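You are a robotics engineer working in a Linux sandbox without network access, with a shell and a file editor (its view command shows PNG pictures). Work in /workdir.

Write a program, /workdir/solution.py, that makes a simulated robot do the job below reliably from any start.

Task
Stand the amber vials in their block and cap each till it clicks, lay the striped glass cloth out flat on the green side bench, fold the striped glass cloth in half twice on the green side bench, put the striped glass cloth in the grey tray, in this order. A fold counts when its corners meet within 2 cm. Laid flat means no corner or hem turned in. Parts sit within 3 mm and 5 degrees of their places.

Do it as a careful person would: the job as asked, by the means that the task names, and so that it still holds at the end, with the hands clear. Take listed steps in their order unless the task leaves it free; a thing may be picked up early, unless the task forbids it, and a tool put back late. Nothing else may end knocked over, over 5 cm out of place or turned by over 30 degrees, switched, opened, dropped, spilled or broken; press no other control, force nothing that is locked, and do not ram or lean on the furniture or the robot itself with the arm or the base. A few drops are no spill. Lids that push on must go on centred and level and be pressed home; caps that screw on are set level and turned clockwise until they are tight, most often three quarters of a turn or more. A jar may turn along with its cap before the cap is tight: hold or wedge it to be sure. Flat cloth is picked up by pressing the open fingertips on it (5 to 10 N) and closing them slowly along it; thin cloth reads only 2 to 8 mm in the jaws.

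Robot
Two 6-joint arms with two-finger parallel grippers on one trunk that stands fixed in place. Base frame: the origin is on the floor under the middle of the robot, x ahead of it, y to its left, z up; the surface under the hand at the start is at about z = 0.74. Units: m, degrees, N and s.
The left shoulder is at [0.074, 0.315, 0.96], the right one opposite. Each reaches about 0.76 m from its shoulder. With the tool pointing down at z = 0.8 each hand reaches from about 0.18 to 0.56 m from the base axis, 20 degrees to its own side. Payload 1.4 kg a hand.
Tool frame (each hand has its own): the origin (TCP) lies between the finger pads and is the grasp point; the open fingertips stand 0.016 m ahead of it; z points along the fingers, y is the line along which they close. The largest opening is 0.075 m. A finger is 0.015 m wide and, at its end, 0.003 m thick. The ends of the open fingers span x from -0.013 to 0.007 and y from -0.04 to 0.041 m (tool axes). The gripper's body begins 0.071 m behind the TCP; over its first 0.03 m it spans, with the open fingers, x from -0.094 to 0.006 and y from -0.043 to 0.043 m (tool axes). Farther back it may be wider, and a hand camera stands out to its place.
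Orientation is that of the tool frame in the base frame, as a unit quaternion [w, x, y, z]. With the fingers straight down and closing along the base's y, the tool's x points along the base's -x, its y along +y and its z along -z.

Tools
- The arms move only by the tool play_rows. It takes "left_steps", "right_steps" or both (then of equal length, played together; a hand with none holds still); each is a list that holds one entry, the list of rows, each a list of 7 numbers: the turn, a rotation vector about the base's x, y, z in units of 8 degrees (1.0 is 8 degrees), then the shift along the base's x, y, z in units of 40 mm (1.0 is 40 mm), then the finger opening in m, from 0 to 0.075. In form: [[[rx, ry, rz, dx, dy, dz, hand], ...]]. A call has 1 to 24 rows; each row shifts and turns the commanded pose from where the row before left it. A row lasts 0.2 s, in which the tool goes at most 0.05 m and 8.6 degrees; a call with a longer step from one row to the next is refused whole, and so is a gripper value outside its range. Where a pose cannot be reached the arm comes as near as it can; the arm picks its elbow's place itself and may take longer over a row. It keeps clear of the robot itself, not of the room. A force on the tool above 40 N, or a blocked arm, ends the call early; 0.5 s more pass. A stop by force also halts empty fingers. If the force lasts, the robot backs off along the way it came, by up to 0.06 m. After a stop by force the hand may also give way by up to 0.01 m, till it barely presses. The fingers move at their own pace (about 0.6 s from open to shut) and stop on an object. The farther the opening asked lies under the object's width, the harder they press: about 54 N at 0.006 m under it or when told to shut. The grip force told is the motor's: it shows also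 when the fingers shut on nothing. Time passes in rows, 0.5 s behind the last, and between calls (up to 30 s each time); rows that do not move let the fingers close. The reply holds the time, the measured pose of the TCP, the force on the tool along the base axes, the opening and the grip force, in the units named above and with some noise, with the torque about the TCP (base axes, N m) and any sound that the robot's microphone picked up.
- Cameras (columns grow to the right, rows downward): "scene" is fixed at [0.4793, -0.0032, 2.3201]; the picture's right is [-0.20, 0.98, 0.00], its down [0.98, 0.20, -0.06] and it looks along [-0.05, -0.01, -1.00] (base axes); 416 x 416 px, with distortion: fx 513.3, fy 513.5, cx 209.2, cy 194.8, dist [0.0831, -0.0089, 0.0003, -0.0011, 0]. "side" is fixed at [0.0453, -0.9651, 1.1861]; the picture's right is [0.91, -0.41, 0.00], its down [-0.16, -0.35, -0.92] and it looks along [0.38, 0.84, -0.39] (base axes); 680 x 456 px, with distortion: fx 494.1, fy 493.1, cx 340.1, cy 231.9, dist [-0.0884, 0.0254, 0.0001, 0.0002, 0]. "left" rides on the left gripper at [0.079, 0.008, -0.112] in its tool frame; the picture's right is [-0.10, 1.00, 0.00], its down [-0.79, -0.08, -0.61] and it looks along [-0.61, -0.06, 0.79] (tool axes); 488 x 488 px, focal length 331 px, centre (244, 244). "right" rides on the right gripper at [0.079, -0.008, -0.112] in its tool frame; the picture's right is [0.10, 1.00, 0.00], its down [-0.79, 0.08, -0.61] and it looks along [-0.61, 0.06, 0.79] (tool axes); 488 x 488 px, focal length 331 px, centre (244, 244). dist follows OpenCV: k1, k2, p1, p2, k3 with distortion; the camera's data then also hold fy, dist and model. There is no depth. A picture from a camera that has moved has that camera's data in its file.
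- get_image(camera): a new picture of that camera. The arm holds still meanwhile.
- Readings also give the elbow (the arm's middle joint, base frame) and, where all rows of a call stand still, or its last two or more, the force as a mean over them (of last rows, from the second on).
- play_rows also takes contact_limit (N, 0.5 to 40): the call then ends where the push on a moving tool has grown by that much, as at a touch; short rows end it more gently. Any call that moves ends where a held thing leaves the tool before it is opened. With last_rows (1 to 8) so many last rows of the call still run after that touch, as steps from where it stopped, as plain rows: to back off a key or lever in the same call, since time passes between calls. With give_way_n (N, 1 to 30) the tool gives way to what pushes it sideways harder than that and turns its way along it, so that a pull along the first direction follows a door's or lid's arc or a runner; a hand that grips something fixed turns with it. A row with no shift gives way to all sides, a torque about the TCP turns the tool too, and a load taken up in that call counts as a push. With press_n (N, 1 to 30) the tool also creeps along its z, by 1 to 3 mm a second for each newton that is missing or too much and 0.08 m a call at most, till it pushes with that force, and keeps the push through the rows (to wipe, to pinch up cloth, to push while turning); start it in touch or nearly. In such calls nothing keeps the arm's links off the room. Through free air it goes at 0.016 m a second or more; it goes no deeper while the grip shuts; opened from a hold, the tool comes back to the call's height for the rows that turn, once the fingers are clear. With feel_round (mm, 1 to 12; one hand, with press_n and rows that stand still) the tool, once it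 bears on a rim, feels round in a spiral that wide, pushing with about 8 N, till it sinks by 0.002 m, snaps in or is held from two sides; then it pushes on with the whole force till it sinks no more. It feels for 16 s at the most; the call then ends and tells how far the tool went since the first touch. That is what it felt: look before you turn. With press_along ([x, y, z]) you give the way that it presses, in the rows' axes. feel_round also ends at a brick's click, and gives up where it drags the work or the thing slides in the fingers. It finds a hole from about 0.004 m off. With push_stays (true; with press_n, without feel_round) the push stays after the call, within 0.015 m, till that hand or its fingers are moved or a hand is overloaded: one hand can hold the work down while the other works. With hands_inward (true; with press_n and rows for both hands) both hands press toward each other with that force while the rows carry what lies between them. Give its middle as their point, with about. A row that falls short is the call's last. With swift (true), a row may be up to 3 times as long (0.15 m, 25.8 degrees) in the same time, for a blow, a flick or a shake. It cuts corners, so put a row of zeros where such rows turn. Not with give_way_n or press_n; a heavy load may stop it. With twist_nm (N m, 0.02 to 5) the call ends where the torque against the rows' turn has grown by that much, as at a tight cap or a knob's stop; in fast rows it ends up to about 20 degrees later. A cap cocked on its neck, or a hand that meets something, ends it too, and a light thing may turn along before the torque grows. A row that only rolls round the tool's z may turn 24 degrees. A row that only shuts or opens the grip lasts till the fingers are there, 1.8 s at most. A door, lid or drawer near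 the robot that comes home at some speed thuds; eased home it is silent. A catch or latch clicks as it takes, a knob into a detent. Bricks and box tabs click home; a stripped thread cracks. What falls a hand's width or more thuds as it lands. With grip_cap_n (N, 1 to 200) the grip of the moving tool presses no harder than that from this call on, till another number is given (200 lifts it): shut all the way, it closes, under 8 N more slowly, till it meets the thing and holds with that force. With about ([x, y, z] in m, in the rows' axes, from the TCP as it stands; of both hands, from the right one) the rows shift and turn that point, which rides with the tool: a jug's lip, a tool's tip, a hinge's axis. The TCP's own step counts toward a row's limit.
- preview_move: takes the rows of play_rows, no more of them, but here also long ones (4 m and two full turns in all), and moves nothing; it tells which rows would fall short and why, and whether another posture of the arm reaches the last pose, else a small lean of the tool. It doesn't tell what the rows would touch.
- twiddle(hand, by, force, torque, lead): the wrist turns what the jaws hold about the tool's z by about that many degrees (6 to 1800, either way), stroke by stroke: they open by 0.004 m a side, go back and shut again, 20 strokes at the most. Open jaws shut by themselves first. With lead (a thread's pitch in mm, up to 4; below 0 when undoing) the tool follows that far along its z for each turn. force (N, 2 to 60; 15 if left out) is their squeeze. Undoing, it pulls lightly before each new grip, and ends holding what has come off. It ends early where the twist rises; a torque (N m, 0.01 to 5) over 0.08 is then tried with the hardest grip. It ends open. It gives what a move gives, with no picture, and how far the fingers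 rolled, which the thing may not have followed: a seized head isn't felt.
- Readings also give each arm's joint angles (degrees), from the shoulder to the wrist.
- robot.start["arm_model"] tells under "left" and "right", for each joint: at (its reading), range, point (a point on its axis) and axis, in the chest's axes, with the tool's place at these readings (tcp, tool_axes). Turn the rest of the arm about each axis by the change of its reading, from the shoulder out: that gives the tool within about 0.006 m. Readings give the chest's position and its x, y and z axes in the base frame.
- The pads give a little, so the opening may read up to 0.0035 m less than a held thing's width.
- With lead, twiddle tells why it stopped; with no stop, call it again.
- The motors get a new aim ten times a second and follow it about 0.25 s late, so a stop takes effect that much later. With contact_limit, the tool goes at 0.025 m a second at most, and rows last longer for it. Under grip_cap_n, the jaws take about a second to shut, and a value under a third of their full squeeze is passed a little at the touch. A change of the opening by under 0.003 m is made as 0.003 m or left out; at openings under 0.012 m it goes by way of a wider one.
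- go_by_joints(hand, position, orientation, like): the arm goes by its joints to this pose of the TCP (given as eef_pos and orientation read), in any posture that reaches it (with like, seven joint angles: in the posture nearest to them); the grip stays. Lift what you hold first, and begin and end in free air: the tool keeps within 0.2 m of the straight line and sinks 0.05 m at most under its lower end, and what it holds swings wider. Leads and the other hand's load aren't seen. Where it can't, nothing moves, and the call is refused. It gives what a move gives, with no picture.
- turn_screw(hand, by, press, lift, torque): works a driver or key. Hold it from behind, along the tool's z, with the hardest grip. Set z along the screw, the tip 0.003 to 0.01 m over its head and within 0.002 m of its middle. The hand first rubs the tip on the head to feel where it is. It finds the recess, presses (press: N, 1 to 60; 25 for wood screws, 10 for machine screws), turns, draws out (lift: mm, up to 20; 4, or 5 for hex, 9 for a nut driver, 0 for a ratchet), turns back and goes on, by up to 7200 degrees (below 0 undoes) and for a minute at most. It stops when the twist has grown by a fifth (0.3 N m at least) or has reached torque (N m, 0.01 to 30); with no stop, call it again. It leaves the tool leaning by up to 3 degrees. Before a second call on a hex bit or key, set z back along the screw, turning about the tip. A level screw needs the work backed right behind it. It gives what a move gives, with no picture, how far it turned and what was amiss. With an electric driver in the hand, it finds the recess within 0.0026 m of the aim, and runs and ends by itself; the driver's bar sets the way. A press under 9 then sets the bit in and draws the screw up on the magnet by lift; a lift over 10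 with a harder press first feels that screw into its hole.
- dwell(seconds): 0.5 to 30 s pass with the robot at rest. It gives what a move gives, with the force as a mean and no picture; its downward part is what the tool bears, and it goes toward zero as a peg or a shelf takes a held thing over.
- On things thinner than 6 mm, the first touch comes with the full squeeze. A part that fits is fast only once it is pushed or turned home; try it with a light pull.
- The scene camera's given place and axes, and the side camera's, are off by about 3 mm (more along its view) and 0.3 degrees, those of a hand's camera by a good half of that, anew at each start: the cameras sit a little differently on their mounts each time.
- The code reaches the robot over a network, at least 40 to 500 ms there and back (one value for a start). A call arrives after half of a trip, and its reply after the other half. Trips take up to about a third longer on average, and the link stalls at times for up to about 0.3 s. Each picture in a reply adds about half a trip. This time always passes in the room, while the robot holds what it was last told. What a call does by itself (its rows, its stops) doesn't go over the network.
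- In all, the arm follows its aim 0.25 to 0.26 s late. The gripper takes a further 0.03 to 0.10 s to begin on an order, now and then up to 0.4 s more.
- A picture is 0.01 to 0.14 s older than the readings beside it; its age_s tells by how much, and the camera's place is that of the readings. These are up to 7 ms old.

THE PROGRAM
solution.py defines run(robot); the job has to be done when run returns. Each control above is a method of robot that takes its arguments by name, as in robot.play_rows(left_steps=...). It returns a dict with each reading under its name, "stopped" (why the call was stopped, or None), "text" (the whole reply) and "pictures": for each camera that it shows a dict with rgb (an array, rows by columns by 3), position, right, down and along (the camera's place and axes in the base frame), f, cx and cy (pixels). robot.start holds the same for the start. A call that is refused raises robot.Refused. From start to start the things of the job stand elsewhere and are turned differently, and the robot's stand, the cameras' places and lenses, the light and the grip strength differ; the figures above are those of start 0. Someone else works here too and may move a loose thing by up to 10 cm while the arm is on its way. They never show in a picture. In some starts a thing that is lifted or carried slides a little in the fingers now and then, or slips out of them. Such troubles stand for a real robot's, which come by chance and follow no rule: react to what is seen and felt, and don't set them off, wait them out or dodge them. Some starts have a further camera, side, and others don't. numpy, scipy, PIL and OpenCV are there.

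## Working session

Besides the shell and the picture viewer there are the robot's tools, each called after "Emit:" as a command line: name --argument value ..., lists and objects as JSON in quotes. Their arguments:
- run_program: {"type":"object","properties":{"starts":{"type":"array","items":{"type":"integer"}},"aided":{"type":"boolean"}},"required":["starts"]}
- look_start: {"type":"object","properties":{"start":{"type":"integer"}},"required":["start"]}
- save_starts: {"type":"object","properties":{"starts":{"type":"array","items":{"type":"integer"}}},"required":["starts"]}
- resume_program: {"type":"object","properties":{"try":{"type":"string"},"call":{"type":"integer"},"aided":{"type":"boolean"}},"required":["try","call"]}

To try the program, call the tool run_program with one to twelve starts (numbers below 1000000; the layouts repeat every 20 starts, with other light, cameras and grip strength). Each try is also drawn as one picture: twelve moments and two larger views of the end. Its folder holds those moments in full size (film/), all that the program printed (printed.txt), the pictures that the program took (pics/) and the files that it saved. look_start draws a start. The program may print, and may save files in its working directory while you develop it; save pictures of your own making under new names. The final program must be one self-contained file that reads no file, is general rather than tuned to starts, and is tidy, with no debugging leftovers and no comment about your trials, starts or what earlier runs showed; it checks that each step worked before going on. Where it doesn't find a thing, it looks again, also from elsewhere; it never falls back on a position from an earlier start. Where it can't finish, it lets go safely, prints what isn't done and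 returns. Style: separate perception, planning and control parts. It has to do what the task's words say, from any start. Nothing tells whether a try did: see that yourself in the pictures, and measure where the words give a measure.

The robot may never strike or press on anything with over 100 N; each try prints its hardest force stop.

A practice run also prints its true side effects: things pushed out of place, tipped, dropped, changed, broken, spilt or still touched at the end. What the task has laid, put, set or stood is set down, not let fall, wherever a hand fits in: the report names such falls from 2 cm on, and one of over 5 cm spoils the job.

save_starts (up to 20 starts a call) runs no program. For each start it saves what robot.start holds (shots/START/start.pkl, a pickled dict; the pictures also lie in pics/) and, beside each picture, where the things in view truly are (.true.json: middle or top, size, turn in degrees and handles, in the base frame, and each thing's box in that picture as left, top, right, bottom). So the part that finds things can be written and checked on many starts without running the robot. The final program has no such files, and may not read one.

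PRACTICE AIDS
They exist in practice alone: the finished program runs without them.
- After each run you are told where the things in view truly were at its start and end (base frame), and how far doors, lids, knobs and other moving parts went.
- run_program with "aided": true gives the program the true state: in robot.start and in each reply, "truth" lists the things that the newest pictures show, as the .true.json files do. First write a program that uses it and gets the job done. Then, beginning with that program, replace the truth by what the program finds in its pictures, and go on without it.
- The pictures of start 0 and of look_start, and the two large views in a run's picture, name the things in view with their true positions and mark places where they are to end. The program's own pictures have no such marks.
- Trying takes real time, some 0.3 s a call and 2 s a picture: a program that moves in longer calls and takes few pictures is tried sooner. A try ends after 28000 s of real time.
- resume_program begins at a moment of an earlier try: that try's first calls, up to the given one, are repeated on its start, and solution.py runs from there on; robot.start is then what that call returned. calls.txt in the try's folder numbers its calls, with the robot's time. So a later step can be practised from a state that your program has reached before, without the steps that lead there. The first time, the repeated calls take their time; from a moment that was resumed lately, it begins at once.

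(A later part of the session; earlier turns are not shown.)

Emit:
run_program --starts '[544,545,546,547,548,549,550,551,552,553,554,555]' --aided true

```text
start 544: the program ran to its end; ended at 1090 s after 757 calls; force stops 0; side effects: none; picture: runs/034_start544/film.png
truly, at the start (base frame, m): amber vial middle [0.343, 0.385, 0.766], turned -177.0 degrees; amber vial middle [0.585, 0.19, 0.766], turned 149.0 degrees; amber vial middle [0.355, 0.505, 0.766], turned -74.0 degrees; amber vial middle [0.368, 0.283, 0.766], turned 83.0 degrees; white snap cap middle [0.422, 0.194, 0.746], turned -39.0 degrees; white snap cap middle [0.353, 0.214, 0.746], turned 129.0 degrees; white snap cap middle [0.435, 0.528, 0.746], turned 178.0 degrees; white snap cap middle [0.635, 0.428, 0.746], turned -114.0 degrees; striped glass cloth middle [0.466, 0.012, 0.761], its own corners [[0.581, -0.015, 0.741], [0.501, -0.1, 0.746], [0.477, 0.011, 0.805], [0.438, 0.166, 0.745]], 25% lying open; green side bench top [0.542, -0.04, 0.74], turned -90.0 degrees; grey tray top [0.43, -0.48, 0.744], turned -91.0 degrees; long vial block middle [0.442, 0.33, 0.751], turned -90.0 degrees
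truly, at the end (base frame, m): amber vial middle [0.523, 0.424, 0.772], turned 76.0 degrees; amber vial middle [0.649, 0.425, 0.772], turned 61.0 degrees; amber vial middle [0.607, 0.425, 0.772], turned 166.0 degrees; amber vial middle [0.565, 0.425, 0.772], turned 37.0 degrees; white snap cap middle [0.565, 0.425, 0.795], turned -61.0 degrees; white snap cap middle [0.523, 0.424, 0.795], turned 56.0 degrees; white snap cap middle [0.607, 0.425, 0.795], turned 57.0 degrees; white snap cap middle [0.649, 0.425, 0.795], turned 172.0 degrees; striped glass cloth middle [0.38, 0.218, 0.744], its own corners [[0.462, 0.332, 0.745], [0.439, 0.307, 0.743], [0.458, 0.332, 0.758], [0.455, 0.325, 0.762]], 26% lying open; green side bench top [0.542, -0.04, 0.74], turned -90.0 degrees; grey tray top [0.43, -0.48, 0.744], turned -91.0 degrees; grey tray middle [0.43, -0.48, 0.755], turned -91.0 degrees

start 545: the program ran to its end; ended at 1007 s after 553 calls; force stops 0; side effects: none; picture: runs/034_start545/film.png
truly, at the start (base frame, m): amber vial middle [0.258, 0.205, 0.766], turned -9.0 degrees; amber vial middle [0.273, 0.491, 0.766], turned -31.0 degrees; amber vial middle [0.413, 0.296, 0.766], turned -133.0 degrees; amber vial middle [0.57, 0.171, 0.766], turned 60.0 degrees; white snap cap middle [0.489, 0.101, 0.746], turned 49.0 degrees; white snap cap middle [0.411, 0.352, 0.746], turned 86.0 degrees; white snap cap middle [0.316, 0.122, 0.746], turned 114.0 degrees; white snap cap middle [0.25, 0.27, 0.746], turned -152.0 degrees; striped glass cloth middle [0.382, -0.09, 0.762], its own corners [[0.491, -0.076, 0.741], [0.468, -0.182, 0.741], [0.373, -0.079, 0.777], [0.285, 0.022, 0.741]], 28% lying open; grey tray top [0.391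, -0.409, 0.744], turned -105.0 degrees; long vial block middle [0.342, 0.28, 0.751], turned -90.0 degrees; grey tray middle [0.391, -0.409, 0.755], turned -105.0 degrees
truly, at the end (base frame, m): amber vial middle [0.648, 0.427, 0.772], turned 105.0 degrees; amber vial middle [0.607, 0.426, 0.772], turned 57.0 degrees; amber vial middle [0.565, 0.426, 0.772], turned -3.0 degrees; amber vial middle [0.523, 0.427, 0.772], turned 152.0 degrees; white snap cap middle [0.523, 0.427, 0.795], turned 166.0 degrees; white snap cap middle [0.565, 0.426, 0.795], turned 166.0 degrees; white snap cap middle [0.607, 0.426, 0.795], turned -82.0 degrees; white snap cap middle [0.648, 0.427, 0.795], turned 15.0 degrees; striped glass cloth middle [0.38, 0.221, 0.744], its own corners [[0.461, 0.325, 0.76], [0.461, 0.332, 0.761], [0.459, 0.334, 0.747], [0.45, 0.335, 0.748]], 26% lying open; green side bench top [0.442, -0.09, 0.74], turned -90.0 degrees; grey tray top [0.435, -0.447, 0.744], turned -91.0 degrees; grey tray middle [0.435, -0.447, 0.755], turned -91.0 degrees

start 546: the program ran to its end; ended at 1098 s after 727 calls; force stops 0; side effects: none; picture: runs/034_start546/film.png
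truly, at the start (base frame, m): amber vial middle [0.404, 0.37, 0.766], turned 63.0 degrees; amber vial middle [0.602, 0.161, 0.766], turned -163.0 degrees; amber vial middle [0.351, 0.264, 0.766], turned -37.0 degrees; amber vial middle [0.685, 0.243, 0.766], turned 32.0 degrees; white snap cap middle [0.484, 0.112, 0.746], turned 130.0 degrees; white snap cap middle [0.652, 0.122, 0.746], turned -30.0 degrees; white snap cap middle [0.602, 0.332, 0.746], turned 6.0 degrees; white snap cap middle [0.401, 0.43, 0.746], turned -67.0 degrees; striped glass cloth middle [0.552, -0.146, 0.759], its own corners [[0.655, -0.107, 0.741], [0.653, -0.216, 0.741], [0.506, -0.116, 0.757], [0.436, -0.028, 0.742]], 26% lying open; green side bench top [0.592, -0.09, 0.74], turned -90.0 degrees; grey tray top [0.511, -0.412, 0.744], turned -64.0 degrees; long vial block middle [0.492, 0.28, 0.751], turned -90.0 degrees; grey tray middle [0.511, -0.412, 0.755], turned -64.0 degrees
truly, at the end (base frame, m): amber vial middle [0.608, 0.422, 0.772], turned -179.0 degrees; amber vial middle [0.566, 0.423, 0.772], turned -19.0 degrees; amber vial middle [0.65, 0.421, 0.772], turned 62.0 degrees; amber vial middle [0.524, 0.424, 0.772], turned 157.0 degrees; white snap cap middle [0.608, 0.422, 0.795], turned -78.0 degrees; white snap cap middle [0.524, 0.424, 0.795], turned 117.0 degrees; white snap cap middle [0.566, 0.423, 0.795], turned 91.0 degrees; white snap cap middle [0.65, 0.421, 0.795], turned 1.0 degrees; striped glass cloth middle [0.396, 0.093, 0.743], its own corners [[0.471, 0.328, 0.743], [0.469, 0.323, 0.758], [0.472, -0.138, 0.743], [0.456, -0.137, 0.741]], 49% lying open; green side bench top [0.592, -0.09, 0.74], turned -90.0 degrees; grey tray top [0.478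, -0.45, 0.744], turned -88.0 degrees; grey tray middle [0.478, -0.45, 0.755], turned -88.0 degrees

start 547: the program ran to its end; ended at 1087 s after 727 calls; force stops 0; side effects: none; picture: runs/034_start547/film.png
truly, at the start (base frame, m): amber vial middle [0.541, 0.066, 0.766], turned -22.0 degrees; amber vial middle [0.47, 0.073, 0.766], turned -141.0 degrees; amber vial middle [0.579, 0.162, 0.766], turned -103.0 degrees; amber vial middle [0.532, 0.317, 0.766], turned 67.0 degrees; white snap cap middle [0.303, 0.295, 0.746], turned -77.0 degrees; white snap cap middle [0.304, 0.354, 0.746], turned 104.0 degrees; white snap cap middle [0.507, 0.418, 0.746], turned -124.0 degrees; white snap cap middle [0.314, 0.163, 0.746], turned -4.0 degrees; striped glass cloth middle [0.376, -0.227, 0.762], its own corners [[0.482, -0.216, 0.741], [0.461, -0.315, 0.747], [0.358, -0.245, 0.778], [0.328, -0.105, 0.741]], 24% lying open; green side bench top [0.492, -0.14, 0.74], turned -90.0 degrees; grey tray top [0.432, -0.514, 0.744], turned -74.0 degrees; long vial block middle [0.392, 0.23, 0.751], turned -90.0 degrees
truly, at the end (base frame, m): amber vial middle [0.566, 0.422, 0.772], turned 84.0 degrees; amber vial middle [0.65, 0.421, 0.772], turned -19.0 degrees; amber vial middle [0.524, 0.422, 0.772], turned -7.0 degrees; amber vial middle [0.608, 0.422, 0.772], turned -136.0 degrees; white snap cap middle [0.65, 0.421, 0.795], turned 13.0 degrees; white snap cap middle [0.608, 0.422, 0.795], turned -179.0 degrees; white snap cap middle [0.524, 0.422, 0.795], turned -10.0 degrees; white snap cap middle [0.566, 0.422, 0.795], turned 153.0 degrees; striped glass cloth middle [0.376, 0.055, 0.743], its own corners [[0.45, 0.288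, 0.741], [0.439, 0.271, 0.743], [0.435, -0.18, 0.741], [0.429, -0.179, 0.741]], 47% lying open; green side bench top [0.492, -0.14, 0.74], turned -90.0 degrees; grey tray top [0.443, -0.455, 0.744], turned -89.0 degrees; grey tray middle [0.443, -0.455, 0.755], turned -89.0 degrees

start 548: the program ran to its end; ended at 1222 s after 692 calls; force stops 0; side effects: none; picture: runs/034_start548/film.png
truly, at the start (base frame, m): amber vial middle [0.352, 0.773, 0.766], turned 168.0 degrees; amber vial middle [0.424, 0.754, 0.766], turned 126.0 degrees; amber vial middle [0.639, 0.532, 0.766], turned -143.0 degrees; amber vial middle [0.301, 0.307, 0.766], turned -81.0 degrees; white snap cap middle [0.403, 0.313, 0.746], turned -37.0 degrees; white snap cap middle [0.514, 0.544, 0.746], turned 130.0 degrees; white snap cap middle [0.313, 0.543, 0.746], turned 125.0 degrees; white snap cap middle [0.49, 0.682, 0.746], turned 89.0 degrees; striped glass cloth middle [0.458, 0.165, 0.761], its own corners [[0.574, 0.171, 0.741], [0.547, 0.069, 0.747], [0.44, 0.181, 0.794], [0.399, 0.3, 0.741]], 26% lying open; grey tray top [0.455, -0.147, 0.744], turned -90.0 degrees; long vial block middle [0.392, 0.53, 0.751], turned -90.0 degrees; grey tray middle [0.455, -0.147, 0.755], turned -90.0 degrees
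truly, at the end (base frame, m): amber vial middle [0.566, 0.438, 0.772], turned 52.0 degrees; amber vial middle [0.608, 0.439, 0.772], turned 16.0 degrees; amber vial middle [0.649, 0.44, 0.772], turned 106.0 degrees; amber vial middle [0.524, 0.437, 0.772], turned -168.0 degrees; white snap cap middle [0.524, 0.437, 0.795], turned -177.0 degrees; white snap cap middle [0.608, 0.439, 0.795], turned 3.0 degrees; white snap cap middle [0.566, 0.438, 0.795], turned -57.0 degrees; white snap cap middle [0.649, 0.44, 0.795], turned -10.0 degrees; striped glass cloth middle [0.352, 0.122, 0.763], its own corners [[0.33, -0.015, 0.741], [0.334, 0.076, 0.746], [0.357, 0.061, 0.743], [0.369, 0.063, 0.741]], 19% lying open; green side bench top [0.492, 0.16, 0.74], turned -90.0 degrees; grey tray top [0.622, 0.105, 0.744], turned 19.0 degrees; grey tray middle [0.622, 0.105, 0.755], turned 19.0 degrees; long vial block middle [0.586, 0.439, 0.751], turned -179.0 degrees

start 549: the program ran to its end; ended at 978 s after 689 calls; force stops 1, the hardest at 40 N; side effects: none; picture: runs/034_start549/film.png
truly, at the start (base frame, m): amber vial middle [0.523, 0.394, 0.766], turned 145.0 degrees; amber vial middle [0.408, 0.372, 0.766], turned 6.0 degrees; amber vial middle [0.633, 0.032, 0.766], turned 15.0 degrees; amber vial middle [0.244, 0.224, 0.766], turned 166.0 degrees; white snap cap middle [0.333, 0.451, 0.746], turned 93.0 degrees; white snap cap middle [0.492, 0.165, 0.746], turned 51.0 degrees; white snap cap middle [0.295, 0.215, 0.746], turned -14.0 degrees; white snap cap middle [0.605, 0.186, 0.746], turned -94.0 degrees; striped glass cloth middle [0.403, -0.215, 0.763], its own corners [[0.511, -0.236, 0.741], [0.452, -0.331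, 0.741], [0.393, -0.2, 0.781], [0.354, -0.07, 0.741]], 25% lying open; green side bench top [0.492, -0.14, 0.74], turned -90.0 degrees; grey tray top [0.505, -0.545, 0.744], turned -94.0 degrees; long vial block middle [0.392, 0.23, 0.751], turned -90.0 degrees
truly, at the end (base frame, m): amber vial middle [0.571, 0.424, 0.772], turned -96.0 degrees; amber vial middle [0.613, 0.425, 0.772], turned 128.0 degrees; amber vial middle [0.528, 0.425, 0.772], turned 169.0 degrees; amber vial middle [0.655, 0.424, 0.772], turned -81.0 degrees; white snap cap middle [0.613, 0.425, 0.795], turned 153.0 degrees; white snap cap middle [0.571, 0.424, 0.795], turned 158.0 degrees; white snap cap middle [0.655, 0.424, 0.795], turned 95.0 degrees; white snap cap middle [0.528, 0.425, 0.795], turned 8.0 degrees; striped glass cloth middle [0.376, -0.212, 0.748], its own corners [[0.47, -0.096, 0.745], [0.463, -0.104, 0.746], [0.46, -0.114, 0.759], [0.443, -0.135, 0.768]], 27% lying open; green side bench top [0.492, -0.14, 0.74], turned -90.0 degrees; grey tray top [0.375, -0.217, 0.744], turned -2.0 degrees; grey tray middle [0.375, -0.217, 0.755], turned -2.0 degrees

start 550: the program ran to its end; ended at 1162 s after 700 calls; force stops 0; side effects: none; picture: runs/034_start550/film.png
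truly, at the start (base frame, m): amber vial middle [0.547, 0.601, 0.766], turned 95.0 degrees; amber vial middle [0.438, 0.768, 0.766], turned -45.0 degrees; amber vial middle [0.282, 0.803, 0.766], turned 100.0 degrees; amber vial middle [0.566, 0.736, 0.766], turned -168.0 degrees; white snap cap middle [0.317, 0.576, 0.746], turned -165.0 degrees; white snap cap middle [0.291, 0.678, 0.746], turned -72.0 degrees; white snap cap middle [0.506, 0.534, 0.746], turned -97.0 degrees; white snap cap middle [0.394, 0.395, 0.746], turned -45.0 degrees; striped glass cloth middle [0.405, 0.214, 0.762], its own corners [[0.516, 0.213, 0.741], [0.479, 0.123, 0.741], [0.381, 0.224, 0.754], [0.354, 0.362, 0.743]], 25% lying open; green side bench top [0.492, 0.26, 0.74], turned -90.0 degrees; grey tray top [0.52, -0.15, 0.744], turned -116.0 degrees; long vial block middle [0.392, 0.63, 0.751], turned -90.0 degrees; grey tray middle [0.52, -0.15, 0.755], turned -116.0 degrees
truly, at the end (base frame, m): amber vial middle [0.392, 0.61, 0.772], turned 104.0 degrees; amber vial middle [0.392, 0.651, 0.772], turned -66.0 degrees; amber vial middle [0.392, 0.568, 0.772], turned 45.0 degrees; amber vial middle [0.392, 0.694, 0.772], turned 111.0 degrees; white snap cap middle [0.392, 0.61, 0.795], turned 108.0 degrees; white snap cap middle [0.392, 0.651, 0.795], turned -132.0 degrees; white snap cap middle [0.392, 0.694, 0.795], turned -124.0 degrees; white snap cap middle [0.392, 0.568, 0.795], turned -61.0 degrees; striped glass cloth middle [0.376, 0.094, 0.743], its own corners [[0.451, 0.326, 0.744], [0.455, 0.325, 0.744], [0.456, -0.133, 0.75], [0.443, -0.131, 0.741]], 49% lying open; green side bench top [0.492, 0.26, 0.74], turned -90.0 degrees; grey tray top [0.441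, -0.374, 0.744], turned -91.0 degrees; grey tray middle [0.441, -0.374, 0.755], turned -91.0 degrees; blue box middle [0.142, -0.785, 0.767], turned -90.0 degrees

start 551: the program ran to its end; ended at 1270 s after 816 calls; force stops 0; side effects: none; picture: runs/034_start551/film.png
truly, at the start (base frame, m): amber vial middle [0.621, 0.35, 0.766], turned -74.0 degrees; amber vial middle [0.336, 0.228, 0.766], turned 165.0 degrees; amber vial middle [0.695, 0.428, 0.766], turned -136.0 degrees; amber vial middle [0.542, 0.373, 0.766], turned 64.0 degrees; white snap cap middle [0.402, 0.044, 0.746], turned -166.0 degrees; white snap cap middle [0.462, 0.104, 0.746], turned -14.0 degrees; white snap cap middle [0.609, 0.121, 0.746], turned -149.0 degrees; white snap cap middle [0.313, 0.372, 0.746], turned -126.0 degrees; striped glass cloth middle [0.48, -0.158, 0.759], its own corners [[0.594, -0.168, 0.741], [0.553, -0.256, 0.741], [0.469, -0.158, 0.77], [0.453, -0.004, 0.741]], 27% lying open; green side bench top [0.542, -0.09, 0.74], turned -90.0 degrees; grey tray top [0.462, -0.444, 0.744], turned -111.0 degrees; long vial block middle [0.442, 0.28, 0.751], turned -90.0 degrees; grey tray middle [0.462, -0.444, 0.755], turned -111.0 degrees
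truly, at the end (base frame, m): amber vial middle [0.566, 0.422, 0.772], turned 55.0 degrees; amber vial middle [0.65, 0.42, 0.772], turned -90.0 degrees; amber vial middle [0.523, 0.423, 0.772], turned -40.0 degrees; amber vial middle [0.607, 0.421, 0.772], turned -175.0 degrees; white snap cap middle [0.607, 0.421, 0.795], turned -42.0 degrees; white snap cap middle [0.566, 0.422, 0.795], turned 101.0 degrees; white snap cap middle [0.523, 0.423, 0.795], turned -42.0 degrees; white snap cap middle [0.65, 0.42, 0.795], turned -53.0 degrees; striped glass cloth middle [0.489, 0.072, 0.744], its own corners [[0.364, 0.32, 0.747], [0.618, 0.215, 0.747], [0.634, -0.174, 0.746], [0.306, -0.141, 0.746]], 84% lying open; green side bench top [0.542, -0.09, 0.74], turned -90.0 degrees; grey tray top [0.442, -0.455, 0.744], turned -91.0 degrees; long vial block middle [0.587, 0.421, 0.751], turned -1.0 degrees; grey tray middle [0.442, -0.455, 0.755], turned -91.0 degrees

start 552: the program ran to its end; ended at 1102 s after 725 calls; force stops 1, the hardest at 40 N; side effects: none; picture: runs/034_start552/film.png
truly, at the start (base frame, m): amber vial middle [0.562, 0.374, 0.766], turned 141.0 degrees; amber vial middle [0.47, 0.171, 0.766], turned -125.0 degrees; amber vial middle [0.309, 0.223, 0.766], turned -84.0 degrees; amber vial middle [0.293, 0.307, 0.766], turned -162.0 degrees; white snap cap middle [0.688, 0.231, 0.746], turned -58.0 degrees; white snap cap middle [0.242, 0.369, 0.746], turned -106.0 degrees; white snap cap middle [0.322, 0.433, 0.746], turned -73.0 degrees; white snap cap middle [0.498, 0.063, 0.746], turned -158.0 degrees; striped glass cloth middle [0.445, -0.11, 0.76], its own corners [[0.547, -0.074, 0.741], [0.54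, -0.182, 0.741], [0.395, -0.083, 0.779], [0.31, 0.013, 0.745]], 26% lying open; green side bench top [0.492, -0.04, 0.74], turned -90.0 degrees; grey tray top [0.493, -0.378, 0.744], turned -93.0 degrees; long vial block middle [0.392, 0.33, 0.751], turned -90.0 degrees
truly, at the end (base frame, m): amber vial middle [0.647, 0.428, 0.772], turned 34.0 degrees; amber vial middle [0.605, 0.427, 0.772], turned -157.0 degrees; amber vial middle [0.563, 0.427, 0.772], turned -116.0 degrees; amber vial middle [0.521, 0.427, 0.772], turned 106.0 degrees; white snap cap middle [0.647, 0.428, 0.795], turned -142.0 degrees; white snap cap middle [0.521, 0.427, 0.795], turned 144.0 degrees; white snap cap middle [0.563, 0.427, 0.795], turned -160.0 degrees; white snap cap middle [0.605, 0.427, 0.795], turned 131.0 degrees; striped glass cloth middle [0.525, -0.328, 0.769], its own corners [[0.496, -0.397, 0.741], [0.491, -0.407, 0.741], [0.51, -0.335, 0.745], [0.564, -0.379, 0.741]], 15% lying open; green side bench top [0.492, -0.04, 0.74], turned -90.0 degrees; grey tray top [0.554, -0.241, 0.744], turned -110.0 degrees; grey tray middle [0.554, -0.241, 0.755], turned -110.0 degrees; long vial block middle [0.583, 0.428, 0.751], turned -179.0 degrees

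start 553: the program ran to its end; ended at 1120 s after 672 calls; force stops 0; side effects: none; picture: runs/034_start553/film.png
truly, at the start (base frame, m): amber vial middle [0.349, -0.102, 0.766], turned 133.0 degrees; amber vial middle [0.43, 0.275, 0.766], turned -140.0 degrees; amber vial middle [0.646, 0.044, 0.766], turned 18.0 degrees; amber vial middle [0.555, 0.194, 0.766], turned 116.0 degrees; white snap cap middle [0.699, 0.242, 0.746], turned 57.0 degrees; white snap cap middle [0.351, -0.012, 0.746], turned 128.0 degrees; white snap cap middle [0.337, 0.348, 0.746], turned -16.0 degrees; white snap cap middle [0.367, 0.141, 0.746], turned -171.0 degrees; striped glass cloth middle [0.476, -0.306, 0.76], its own corners [[0.587, -0.305, 0.741], [0.534, -0.406, 0.741], [0.44, -0.28, 0.787], [0.419, -0.162, 0.746]], 25% lying open; green side bench top [0.592, -0.24, 0.74], turned -90.0 degrees; grey tray top [0.621, -0.606, 0.744], turned -111.0 degrees; long vial block middle [0.492, 0.13, 0.751], turned -90.0 degrees
truly, at the end (base frame, m): amber vial middle [0.612, 0.409, 0.772], turned -94.0 degrees; amber vial middle [0.654, 0.409, 0.772], turned -46.0 degrees; amber vial middle [0.527, 0.41, 0.772], turned 143.0 degrees; amber vial middle [0.57, 0.41, 0.772], turned -151.0 degrees; white snap cap middle [0.527, 0.41, 0.795], turned 122.0 degrees; white snap cap middle [0.57, 0.41, 0.795], turned -95.0 degrees; white snap cap middle [0.654, 0.409, 0.795], turned 64.0 degrees; white snap cap middle [0.612, 0.409, 0.795], turned -54.0 degrees; striped glass cloth middle [0.402, 0.257, 0.744], its own corners [[0.465, 0.378, 0.741], [0.466, 0.375, 0.742], [0.459, 0.382, 0.754], [0.448, 0.348, 0.76]], 26% lying open; green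 side bench top [0.592, -0.24, 0.74], turned -90.0 degrees; grey tray top [0.471, -0.455, 0.744], turned -91.0 degrees; grey tray middle [0.471, -0.455, 0.755], turned -91.0 degrees; long vial block middle [0.591, 0.41, 0.751], turned -1.0 degrees

start 554: the program ran to its end; ended at 1097 s after 686 calls; force stops 0; side effects: none; picture: runs/034_start554/film.png
truly, at the start (base frame, m): amber vial middle [0.333, 0.371, 0.766], turned -68.0 degrees; amber vial middle [0.316, 0.428, 0.766], turned -43.0 degrees; amber vial middle [0.563, 0.461, 0.766], turned 88.0 degrees; amber vial middle [0.515, 0.538, 0.766], turned -7.0 degrees; white snap cap middle [0.421, 0.524, 0.746], turned 178.0 degrees; white snap cap middle [0.587, 0.14, 0.746], turned 165.0 degrees; white snap cap middle [0.503, 0.112, 0.746], turned -10.0 degrees; white snap cap middle [0.475, 0.264, 0.746], turned -144.0 degrees; striped glass cloth middle [0.427, -0.049, 0.759], its own corners [[0.542, -0.077, 0.741], [0.486, -0.167, 0.741], [0.415, -0.031, 0.763], [0.374, 0.092, 0.745]], 26% lying open; green side bench top [0.492, 0.01, 0.74], turned -90.0 degrees; grey tray top [0.495, -0.328, 0.744], turned -83.0 degrees; long vial block middle [0.392, 0.38, 0.751], turned -90.0 degrees; grey tray middle [0.495, -0.328, 0.755], turned -83.0 degrees
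truly, at the end (base frame, m): amber vial middle [0.524, 0.428, 0.772], turned -171.0 degrees; amber vial middle [0.567, 0.428, 0.772], turned -122.0 degrees; amber vial middle [0.65, 0.43, 0.772], turned -26.0 degrees; amber vial middle [0.609, 0.429, 0.772], turned -133.0 degrees; white snap cap middle [0.567, 0.428, 0.795], turned 56.0 degrees; white snap cap middle [0.65, 0.43, 0.795], turned 92.0 degrees; white snap cap middle [0.609, 0.429, 0.795], turned -75.0 degrees; white snap cap middle [0.524, 0.428, 0.795], turned 132.0 degrees; striped glass cloth middle [0.376, 0.215, 0.745], its own corners [[0.451, 0.33, 0.742], [0.46, 0.327, 0.742], [0.451, 0.328, 0.759], [0.45, 0.319, 0.757]], 26% lying open; green side bench top [0.492, 0.01, 0.74], turned -90.0 degrees; grey tray top [0.446, -0.448, 0.744], turned -90.0 degrees; grey tray middle [0.446, -0.448, 0.755], turned -90.0 degrees

start 555: the program ran to its end; ended at 1122 s after 704 calls; force stops 0; side effects: none; picture: runs/034_start555/film.png
truly, at the start (base frame, m): amber vial middle [0.382, 0.393, 0.766], turned 87.0 degrees; amber vial middle [0.566, 0.115, 0.766], turned -76.0 degrees; amber vial middle [0.37, 0.227, 0.766], turned -107.0 degrees; amber vial middle [0.546, 0.191, 0.766], turned -134.0 degrees; white snap cap middle [0.393, 0.577, 0.746], turned -116.0 degrees; white snap cap middle [0.654, 0.31, 0.746], turned 162.0 degrees; white snap cap middle [0.556, 0.465, 0.746], turned -85.0 degrees; white snap cap middle [0.515, 0.247, 0.746], turned -141.0 degrees; striped glass cloth middle [0.418, 0.053, 0.759], its own corners [[0.532, 0.048, 0.741], [0.488, -0.046, 0.741], [0.406, 0.078, 0.769], [0.339, 0.181, 0.741]], 25% lying open; green side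 bench top [0.542, 0.01, 0.74], turned -90.0 degrees; grey tray top [0.465, -0.414, 0.744], turned -114.0 degrees; long vial block middle [0.442, 0.38, 0.751], turned -90.0 degrees
truly, at the end (base frame, m): amber vial middle [0.567, 0.426, 0.772], turned 21.0 degrees; amber vial middle [0.65, 0.428, 0.772], turned -154.0 degrees; amber vial middle [0.525, 0.425, 0.772], turned 177.0 degrees; amber vial middle [0.609, 0.426, 0.772], turned 139.0 degrees; white snap cap middle [0.525, 0.425, 0.795], turned 115.0 degrees; white snap cap middle [0.65, 0.428, 0.795], turned 73.0 degrees; white snap cap middle [0.567, 0.426, 0.795], turned 167.0 degrees; white snap cap middle [0.609, 0.426, 0.795], turned 135.0 degrees; striped glass cloth middle [0.373, 0.222, 0.745], its own corners [[0.456, 0.334, 0.742], [0.436, 0.338, 0.741], [0.456, 0.331, 0.756], [0.447, 0.33, 0.756]], 26% lying open; green side bench top [0.542, 0.01, 0.74], turned -90.0 degrees; grey tray top [0.446, -0.448, 0.744], turned -91.0 degrees; grey tray middle [0.446, -0.448, 0.755], turned -91.0 degrees
```

```bash
cd /workdir; cat dev/sm.py | head -30; python3 dev/sm.py 034 | cut -c1-900; grep -h "TROUBLE\|CRASH\|Error" runs/034_*/note.txt | cut -c1-100 | sort | uniq -c | sort -rn | head -20
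```

```text
import re,sys,glob,numpy as np
def C(l): return np.array(eval(re.search(r'\[\[.*\]\]',l).group(0)),float)
def dm(c): return int(max(np.linalg.norm(a-b) for a in c for b in c))
for d in sorted(glob.glob('/workdir/runs/%s_start*'%sys.argv[1])):
    if sys.argv[2:] and d[-3:] not in sys.argv[2:]: continue
    out=[];st='';L=open(d+'/note.txt',errors='ignore').read().split('\n'); T=None
    for l in L:
        if l.startswith('VIALS'): out=['vials@%s'%l.split()[-1]]
        elif l.startswith('V '): st=l.split()[1]; out.append('\n   %s%s'%(st,re.search(r"'m': (\[.*\])",l).group(1).replace(' ','')) +('' if st=='hang' else 's'+re.search(r"'side': (-?\d)",l).group(1)))
        elif l.startswith('  tail'): out.append('tail(%s)'%l.split()[-1].replace('np.float64(','').strip(')'))
        elif l.startswith('  taut'): out.append('taut'+l.split()[-1])
        elif l.startswith('  lifted') and not st=='' : out.append('o'+'/'.join('%.1f'%(1e3*float(x)) for x in re.findall(r'0\.\d+',l)))
        elif l.startswith('TROUBLE') or l.startswith('CRASH'): out.append('['+l[:60]+']')
        elif l.startswith('IRON'): out.append('\n   '+l)
        elif l.startswith('  apex'): out.append('apex(%s)'%l.split()[-1].replace('np.float64(','').strip(')'))
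        elif l.startswith('  keep'): out.append(l[2:8])
        elif l.startswith('TRIAL'): st='FOLD 1'; out.append('\n   '+l)
        elif l.startswith(('FOLD','STOW')): st=l[:6]; out.append('\n   '+l)
        elif l.startswith('T look') and '[[' in l: T=C(l); n=l.split()[3]
        elif l.startswith('Q '):
            if st[:4] in('FOLD','STOW'):
                if T is not None: out.append('#%s -> %s'%(n,dm(T) if st!='FOLD 1' else [int(np.linalg.norm(T[i]-T[j])) for i,j in((0,1),(2,3))]))
            else: out.append('#%s -> %s'%(n if T is not None else '',re.sub(r'\s+',' ',l[2:]).replace('. ',' ').replace('0.','.')))
        elif l.startswith('  mismatch'): out.append('mm'+l.split()[-1])
        elif l.startswith('   #') and 'stopped' in l: out.append('{'+re.sub(r'.*stopped.: .','',l)[:28]+'}')
    print(d[-3:],' '.join(out))
544 vials@320.3 #286 -> .24 [128 263 145 205.] [.47 0 0 .13] 52 35  
   hang[0.47] o2.1 tail(0.87) o2.0 taut0.567 keep l apex(0.91) o2.5 taut0.428 #353 -> .98 [466 328 464 328.] [.92 .92 .83 .8 ] 9 7 flat 
   FOLD 1 {stopped in row 7 (right hand} o2.3/2.5 #379 -> [7, 4] mm1.21 
   FOLD 2 o3.9 #403 -> 8 mm0.75 #421 -> 8 mm0.81 #432 -> 8 
   hang[0.0] o1.7 tail(0.71) o2.0 taut0.441 tail(-0.1) tail(0.0) o2.0 taut0.539 keep l apex(0.92) o2.3 taut0.433 #535 -> .80 [464 317 479 224.] [ .03 -.02 .93 .35] 7 14  
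   edge[0.35,0.93]s-1 o7.4/2.4 taut0.441 #563 -> .87 [470 331 466 251.] [.93 .92 .37 .2 ] 10 8  
   edge[0.93,0.92]s1 o2.9/2.2 taut0.429 #592 -> .98 [472 326 473 288.] [.92 .92 .9 0 ] 39 5  
   IRON 3 #612 -> .98 [474 326 479 286.] [.94 .91 .89 0 ] 43 4  
   IRON 3 #630 -> .99 [472 328 479 286.] [ .92 .91 .91 -.05] 41 3  
   edge[0.92,0.91]s1 o2.4/2.0 taut0.426 #659 -> .98 [468 329 479 286.] [ .86 .92 .93 -.25] 42 4  
   IRON 3 #678 -> .98 [471 331 479 28.] [.91 .91 .93 0 ] 46 4  
   IRON 3 #695 -> .99 [471 333 479 283.] [.91 .9 .93 0 ] 45 4  
   FOLD 1 o2.1/2.2 #715 -> [33, 8] mm2.66 
   FOLD 2 o3.8 #742 -> 36 mm0.68 #757 -> 34 mm0.63
545 vials@351.6 #272 -> .28 [110 273 110 273.] [.45 0 0 0 ] 57 4  
   hang[0.45] o1.9 tail(0.93) o0.0 [TROUBLE tip the fingers did not catch the cloth] tail(0.17) o1.9 taut0.426 tail(-0.0) tail(0.0) o2.5 taut0.556 keep r apex(None) apex(None) #387 -> .55 [539 27 451 262.] [0 0 0 .] 108 10  
   hang[0.82] o2.2 tail(0.0) tail(0.73) o1.5 taut0.565 keep r apex(0.97) o2.5 taut0.422 #464 -> .97 [466 330 462 328.] [.92 .96 .8 .89] 17 13  
   edge[0.92,0.96]s1 o2.2/2.5 taut0.412 #492 -> .97 [466 330 464 322.] [.86 .9 .91 .95] 7 5 flat 
   FOLD 1 o2.2/1.9 #513 -> [4, 11] mm0.87 
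   FOLD 2 o6.5 #538 -> 23 mm1.90 #553 -> 19 mm1.15
546 vials@368.4 #320 -> .27 [126 235 109 26.] [ 0 0 0 -.35] 69 8  
   hang[0.76] o2.3 tail(0.45) o0.0 [TROUBLE tip the fingers did not catch the cloth] tail(0.34) o2.0 taut0.556 keep l apex(0.94) o2.6 taut0.412 #406 -> .95 [477 334 464 305.] [ .95 .92 .25 -.18] 18 16  
   edge[0.95,0.92]s1 o2.3/2.3 taut0.422 #435 -> .99 [468 333 476 33.] [.93 .92 .89 .92] 8 6 flat 
   FOLD 1 {stopped in row 7 (right hand} o2.3/2.3 #460 -> [6, 10] mm0.58 
   FOLD 2 o2.3 #478 -> 460 mm29.06 #493 -> 460 
   edge[0.0,0.0]s-1 o1.7/2.0 taut0.390 #522 -> .63 [385 296 478 135.] [.13 0 .8 .14] 28 19  
   edge[0.14,0.8]s-1 o2.0/2.3 taut0.436 #550 -> .99 [466 336 472 33.] [.92 .9 .95 .87] 7 6 flat 
   FOLD 1 o2.3/2.3 #570 -> [7, 6] mm0.57 
   FOLD 2 o2.3 #587 -> 462 mm29.31 #602 -> 462 
   edge[0.0,0.0]s-1 o1.7/2.0 taut0.386 #630 -> .63 [361 327 476 142.] [-.22 .9 .87 .05] 26 27  
   edge[0.05,0.87]s-1 o2.3/2.3 taut0.416 #659 -> .98 [466 334 468 324.] [.9 .9 .85 .02] 8 15  
   edge[0.9,0.9]s1 o2.3/2.0 taut0.419 #688 -> .99 [468 330 472 328.] [.9 .92 .85 .85] 7 10 flat 
   FOLD 1 o2.3/2.6 #708 -> [15, 8] mm1.04 
   FOLD 2 o2.6 #727 -> 466 mm29.19
547 vials@281.3 #269 -> .23 [208 131 229 98.] [-.14 0 0 .39] 69 39  
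   hang[0.39] o1.8 tail(0.88) o2.1 taut0.562 keep l apex(0.95) o2.3 taut0.416 #337 -> .94 [460 307 466 322.] [.91 .8 .82 .72] 28 33  
   edge[0.91,0.8]s1 o2.5/1.8 taut0.411 #364 -> .97 [466 327 474 324.] [.84 .86 .9 .88] 6 6 flat 
   FOLD 1 {stopped in row 7 (left hand)} o2.3/2.3 #390 -> [7, 3] mm1.25 
   FOLD 2 o2.5 #408 -> 467 
   FOLD 2 o3.9 #429 -> 31 mm1.35 #441 -> 23 mm0.89 #452 -> 23 
   hang[0.0] o6.9 {stopped in row 9 (left hand)} [TROUBLE the hands were stopped: stopped in row 9 (left hand)] #473 -> .16 [111 149 148 139.] [ 0 -.12 0 -.14] 37 10  
   hang[0.0] o3.2 tail(None) tail(0.0) {stopped in row 5 (left hand)} {stopped in row 3 (left hand)} o3.7 taut0.286 tail(0.63) o1.8 taut0.537 keep l apex(0.93) o2.3 taut0.452 #580 -> .79 [463 334 475 195.] [-.02 .92 .87 -.09] 8 11  
   edge[-0.09,0.87]s-1 o5.7/2.3 taut0.441 #609 -> .85 [461 330 476 242.] [ .9 .91 .8 -.23] 10 13  
   edge[0.9,0.91]s1 o2.3/1.8 taut0.421 #639 -> .96 [468 330 422 319.] [.9 .94 .86 0 ] 40 6  
   IRON 3 #657 -> .98 [468 332 414 332.] [.92 .94 .88 0 ] 49 5  
   FOLD 1 {stopped in row 7 (right hand} o2.1/2.1 #684 -> [19, 6] mm1.44 
   FOLD 2 o2.8 #702 -> 466 
   FOLD 2 [TROUBLE the cloth is out of reach] #709 -> 466 
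   FOLD 2 o3.5 [TROUBLE a place is out of reach] #727 -> 468 mm27.75
548 vials@511.3 #381 -> .26 [157 277 108 223.] [.56 0 .5 0 ] 43 31  
   hang[0.56] o2.2 tail(0.57) o2.0 taut0.572 keep l apex(0.95) o2.3 taut0.421 #451 -> .98 [464 332 470 324.] [.91 .91 .87 .86] 11 8 flat 
   FOLD 1 o2.2/2.2 #471 -> [5, 6] mm0.75 
   FOLD 2 o8.4 #495 -> 263 mm19.12 #506 -> 263 
   hang[0.0] o2.2 tail(0.77) o2.6 taut0.400 [TROUBLE the hands were stopped: left hand out of reach, appr] #566 -> .32 [251 183 234 187.] [.95 0 0 .52] 54 9  
   hang[0.0] o2.5 tail(None) tail(None) tail(-0.02) [TROUBLE tip the cloth is out of reach] tail(None) [TROUBLE the trailing corner was not caught] #650 -> .17 [122 166 149 162.] [-.9 .55 -.35 0 ] 28 17  
   hang[0.55] o9.0 tail(None) tail(None) {stopped in row 7 (right hand} [TROUBLE the hands were stopped: stopped in row 7 (right hand] {stopped in row 9 (right hand} [TROUBLE in let_go the hands were stopped: stopped in row 9 (] #692 -> .20 [150 95 210 207.] [ .55 .35 .2 -.05] 41 21 
549 vials@329.6 #322 -> .25 [ 78 264 158 231.] [ 0 0 -.36 .07] 55 32  
   hang[0.11] o3.3 tail(0.76) o2.2 taut0.455 tail(0.27) tail(0.95) o2.2 taut0.578 keep r apex(None) apex(None) #414 -> .56 [552 35 443 324.] [0 0 0 .97] 90 9  
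   edge[0.97,0.0]s-1 o1.9/2.2 taut0.417 #441 -> .83 [415 279 433 307.] [ .91 0 -.13 0 ] 33 17  
   edge[0.91,0.0]s1 o2.2/1.9 taut0.423 #471 -> .95 [443 289 470 314.] [.89 0 .22 .39] 24 27  
   edge[0.89,0.0]s1 o2.2/1.9 taut0.417 #500 -> .95 [468 270 459 325.] [ .9 -.11 .83 0 ] 31 2  
   IRON 3 #520 -> .95 [468 270 459 327.] [ .92 -.12 .78 0 ] 31 2  
   IRON 3 #538 -> .95 [468 270 461 327.] [ .93 -.11 .85 0 ] 31 3  
   edge[0.21,0.85]s-1 o1.9/2.2 taut0.418 #566 -> .96 [468 277 472 311.] [.91 0 .65 .27] 45 4  
   IRON 1 #585 -> .98 [463 286 474 313.] [.92 0 .84 0 ] 43 2  
   FOLD 1 {stopped in row 7 (right hand} o2.2/1.9 #612 -> [19, 32] mm1.66 
   FOLD 2 o3.3 #637 -> 53 mm3.08 #653 -> 41 mm3.11 
   STOW {stopped in row 10 (right han} o1.9 #689 -> 52 mm2.25
550 vials@596.9 #409 -> .25 [ 91 268 111 238.] [ 0 .07 -.05 .13] 77 19  
   hang[0.63] o2.1 tail(0.68) o2.1 taut0.555 keep l apex(0.96) o2.3 taut0.423 #478 -> .98 [466 334 466 326.] [.92 .9 .88 .91] 9 8 flat 
   FOLD 1 o2.1/2.1 #499 -> [5, 7] mm1.01 
   FOLD 2 o3.9 #523 -> 19 mm1.00 #537 -> 18 mm1.06 #559 -> 18 
   hang[0.0] {stopped in row 3 (left hand)} {stopped in row 2 (left hand)} o1.8 tail(0.64) o2.1 taut0.417 tail(0.69) o1.8 taut0.560 keep l apex(0.93) o2.3 taut0.429 #662 -> .98 [468 334 468 326.] [.92 .91 .85 .92] 7 7 flat 
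   FOLD 1 o2.3/2.1 #683 -> [3, 8] mm0.69 
   FOLD 2 o3.1 #700 -> 459 mm28.81
551 vials@407.1 #364 -> .27 [146 272 156 169.] [.61 0 0 .02] 62 68  
   hang[0.61] o2.2 tail(0.23) tail(-0.12) o2.2 taut0.538 keep l apex(0.9) o2.5 taut0.421 #440 -> .94 [467 333 439 306.] [.93 .92 .95 0 ] 30 7  
   edge[0.93,0.92]s1 o2.2/1.8 taut0.430 #470 -> .98 [464 328 448 33.] [.91 .95 .96 0 ] 27 5  
   IRON 3 #489 -> .99 [466 330 478 298.] [.92 .94 .97 0 ] 29 4  
   IRON 3 #506 -> .99 [464 330 444 334.] [.93 .92 .93 0 ] 31 6  
   edge[0.93,0.92]s1 o2.2/2.2 taut0.424 #535 -> .97 [464 328 434 311.] [.91 .9 .97 0 ] 34 3  
   IRON 3 #554 -> .98 [464 332 440 313.] [.92 .91 .96 0 ] 30 2  
   FOLD 1 o2.2/2.2 #575 -> [34, 8] mm2.60 
   FOLD 2 o2.2 #592 -> 469 mm29.81 #603 -> 469 
   edge[0.0,0.0]s-1 {stopped in row 3 (left hand)} [TROUBLE the hands were stopped: stopped in row 3 (left hand)] #624 -> .47 [472 142 463 155.] [.96 .41 .72 .66] 23 5  
   edge[0.0,0.0]s-1 o0.0/2.9 [TROUBLE the fingers did not catch the cloth] #645 -> .46 [468 138 463 145.] [ .84 .29 .37 -.05] 28 9  
   hang[0.84] o3.2 tail(-0.64) tail(-0.57) o6.5 taut0.379 tail(-0.11) tail(0.0) [TROUBLE tip the cloth is out of reach] tail(0.1) o2.9 taut0.390 tail(0.2) tail(0.65) [TROUBLE tip the cloth is out of reach] tail(0.48) o2.2 taut0.471 keep l apex(0.95) o2.5 taut0.373 #816 -> .85 [460 328 430 281.] [.86 .93 .45 .13] 22 29 
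552 vials@309.9 #289 -> .27 [150 231 124 238.] [ 0 0 .17 -.23] 51 23  
   hang[0.6] o2.2 tail(0.95) o2.0 taut0.568 keep l apex(0.96) o2.5 taut0.415 #356 -> .93 [432 322 448 324.] [ .93 -.36 .91 .23] 19 12  
   IRON 1 #373 -> .94 [461 302 452 328.] [.91 .25 .74 .73] 32 24  
   IRON 1 #390 -> .94 [461 304 452 328.] [.91 .24 .74 .75] 31 21  
   edge[0.75,0.74]s-1 o2.7/2.2 taut0.416 #420 -> .95 [458 302 470 332.] [.91 .59 .86 .89] 26 25  
   IRON 1 #438 -> .96 [460 304 472 332.] [.91 .45 .83 .93] 26 24  
   IRON 1 #455 -> .96 [458 310 468 332.] [.91 .43 .83 .92] 25 21  
   FOLD 1 o2.2/2.0 #475 -> [41, 10] mm1.32 
   FOLD 2 o4.5 #498 -> 56 mm1.08 #511 -> 23 mm0.75 
   STOW {stopped in row 7 (right hand} o2.5 #547 -> 22 mm0.63 #575 -> 22 
   hang[0.0] {stopped in row 4 (right hand} o6.7 tail(0.0) tail(-0.65) [TROUBLE tip the cloth is out of reach] tail(0.0) [TROUBLE tip the cloth is out of reach] tail(-0.08) [TROUBLE tip the cloth is out of reach] [TROUBLE the trailing corner was not caught] #657 -> .20 [166 178 204 129.] [-.24 0 .24 -.07] 25 7  
   hang[0.0] o13.0 tail(-0.22) tail(-0.23) o0.0 [TROUBLE tip the fingers did not catch the cloth] tail(None) tail(None) [TROUBLE the trailing corner was not caught] #725 -> .16 [ 92 167 226 151.] [.27 0 .1 .23] 22 21 
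553 vials@388.0 #316 -> .24 [173 222 236 105.] [-.26 0 0 -.05] 31 29  
   hang[-0.26] o2.6 tail(-0.12) tail(0.56) [TROUBLE tip the cloth is out of reach] tail(-0.05) o3.2 taut0.446 tail(0.8) o2.0 taut0.507 tail(0.22) tail(0.42) o3.2 taut0.510 keep l apex(0.92) o2.3 taut0.431 #462 -> .81 [450 326 468 235.] [.95 .78 .08 .57] 15 21  
   edge[0.95,0.78]s1 o2.3/1.7 taut0.402 #491 -> .96 [460 291 442 331.] [.92 0 .86 .66] 26 6  
   IRON 3 #511 -> .97 [458 295 462 327.] [.91 0 .88 .71] 27 4  
   IRON 3 #531 -> .98 [456 299 466 326.] [.9 0 .88 .84] 27 3  
   edge[0.84,0.88]s-1 o2.0/2.3 taut0.415 #561 -> .97 [436 324 460 318.] [.88 0 .84 .69] 25 4  
   IRON 1 #579 -> .98 [454 315 462 318.] [.89 .17 .8 .67] 20 2  
   IRON 1 #598 -> .98 [454 317 464 32.] [.9 .31 .84 .75] 17 2  
   FOLD 1 {stopped in row 7 (left hand)} o2.0/2.0 #625 -> [5, 35] mm1.79 
   FOLD 2 o3.8 #653 -> 51 mm2.40 #672 -> 39 mm1.27
554 vials@310.8 #279 -> .27 [ 94 276 172 244.] [0 0 .78 .15] 35 15  
   hang[0.78] o2.2 tail(0.18) tail(0.65) o2.0 taut0.561 keep l apex(0.93) o2.4 taut0.414 #356 -> .97 [468 326 450 33.] [ .93 .93 .83 -.05] 12 11  
   edge[0.93,0.93]s1 o2.6/2.0 taut0.427 #386 -> .99 [466 328 468 326.] [.85 .93 .86 .74] 6 2  
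   FOLD 1 o2.2/2.0 #406 -> [9, 7] mm0.84 
   FOLD 2 o4.9 #432 -> 23 mm1.00 #450 -> 18 mm0.90 #461 -> 18 
   hang[0.0] o2.0 tail(0.27) tail(0.85) o2.2 taut0.439 tail(0.54) o0.0 [TROUBLE tip the fingers did not catch the cloth] tail(0.34) {stopped in row 6 (left hand)} o0.0 [TROUBLE tip the fingers did not catch the cloth] tail(0.61) o1.5 taut0.568 keep l apex(None) apex(None) #597 -> .55 [544 330 452 12.] [0 0 .94 0 ] 95 20  
   edge[0.0,0.94]s-1 o2.2/2.6 taut0.425 #624 -> .91 [475 334 461 281.] [.92 .93 .65 .24] 8 14  
   FOLD 1 o2.2/2.4 #646 -> [8, 5] mm0.89 
   FOLD 2 o6.3 #671 -> 20 mm0.90 #686 -> 19 mm0.87
555 vials@326.4 #298 -> .24 [ 95 259 107 24.] [-.18 0 .37 0 ] 51 15  
   hang[0.37] o2.0 tail(0.71) o0.0 [TROUBLE tip the fingers did not catch the cloth] tail(0.93) o2.0 taut0.577 keep l apex(0.92) o2.6 taut0.432 #383 -> .96 [470 330 464 324.] [.92 .95 .33 .95] 13 12  
   edge[0.92,0.95]s1 o2.3/2.6 taut0.435 #412 -> .99 [464 332 474 326.] [.94 .93 .91 .85] 5 4 flat 
   FOLD 1 o2.3/2.3 #432 -> [7, 8] mm0.51 
   FOLD 2 o7.0 #455 -> 237 mm19.87 #466 -> 237 
   hang[0.0] o3.2 tail(0.0) tail(0.0) [TROUBLE tip the cloth is out of reach] tail(0.0) o10.7 taut0.385 tail(0.76) o2.0 taut0.557 keep r apex(None) apex(None) #568 -> .45 [546 33 440 255.] [0 0 0 .91] 102 37  
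   edge[0.91,0.0]s-1 o2.3/2.6 taut0.415 #595 -> .91 [458 298 451 312.] [ .92 0 0 -.02] 19 26  
   edge[0.92,0.55]s1 {stopped in row 3 (right hand} [TROUBLE the hands were stopped: stopped in row 3 (right hand] #618 -> .89 [439 324 467 26.] [.16 .95 .57 .39] 23 7  
   edge[0.16,0.95]s1 o2.9/2.3 taut0.417 #647 -> .88 [452 329 469 262.] [.05 .38 .91 .57] 21 19  
   FOLD 1 o2.6/2.3 #668 -> [24, 12] mm1.21 
   FOLD 2 o4.3 #692 -> 32 mm0.81 #704 -> 25 mm0.81
      8 TROUBLE tip the cloth is out of reach
      6 TROUBLE tip the fingers did not catch the cloth
      3 TROUBLE the trailing corner was not caught
      2 TROUBLE the cap is not where it was 0.0748
      1 TROUBLE the vial has moved 0.0749
      1 TROUBLE the vial did not go in 0.0239
      1 TROUBLE the vial did not go in 0.0237
      1 TROUBLE the hands were stopped: stopped in row 9 (left hand): the held thing left the tool; the comm
      1 TROUBLE the hands were stopped: stopped in row 7 (right hand): the arm was blocked; the commanded po
      1 TROUBLE the hands were stopped: stopped in row 3 (right hand): the held thing left the tool; the com
      1 TROUBLE the hands were stopped: stopped in row 3 (left hand): the held thing left the tool; the comm
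      1 TROUBLE the hands were stopped: left hand out of reach, approached as far as the arm can
      1 TROUBLE the fingers did not get round the cap 0.0438
      1 TROUBLE the fingers did not get round the cap 0.0436
      1 TROUBLE the fingers did not catch the cloth
      1 TROUBLE the cloth is out of reach
      1 TROUBLE the cap is not where it was 0.0745
      1 TROUBLE the cap has moved 0.0748
      1 TROUBLE the cap has moved 0.0746
      1 TROUBLE in let_go the hands were stopped: stopped in row 9 (right hand): the arm was blocked; the co
```

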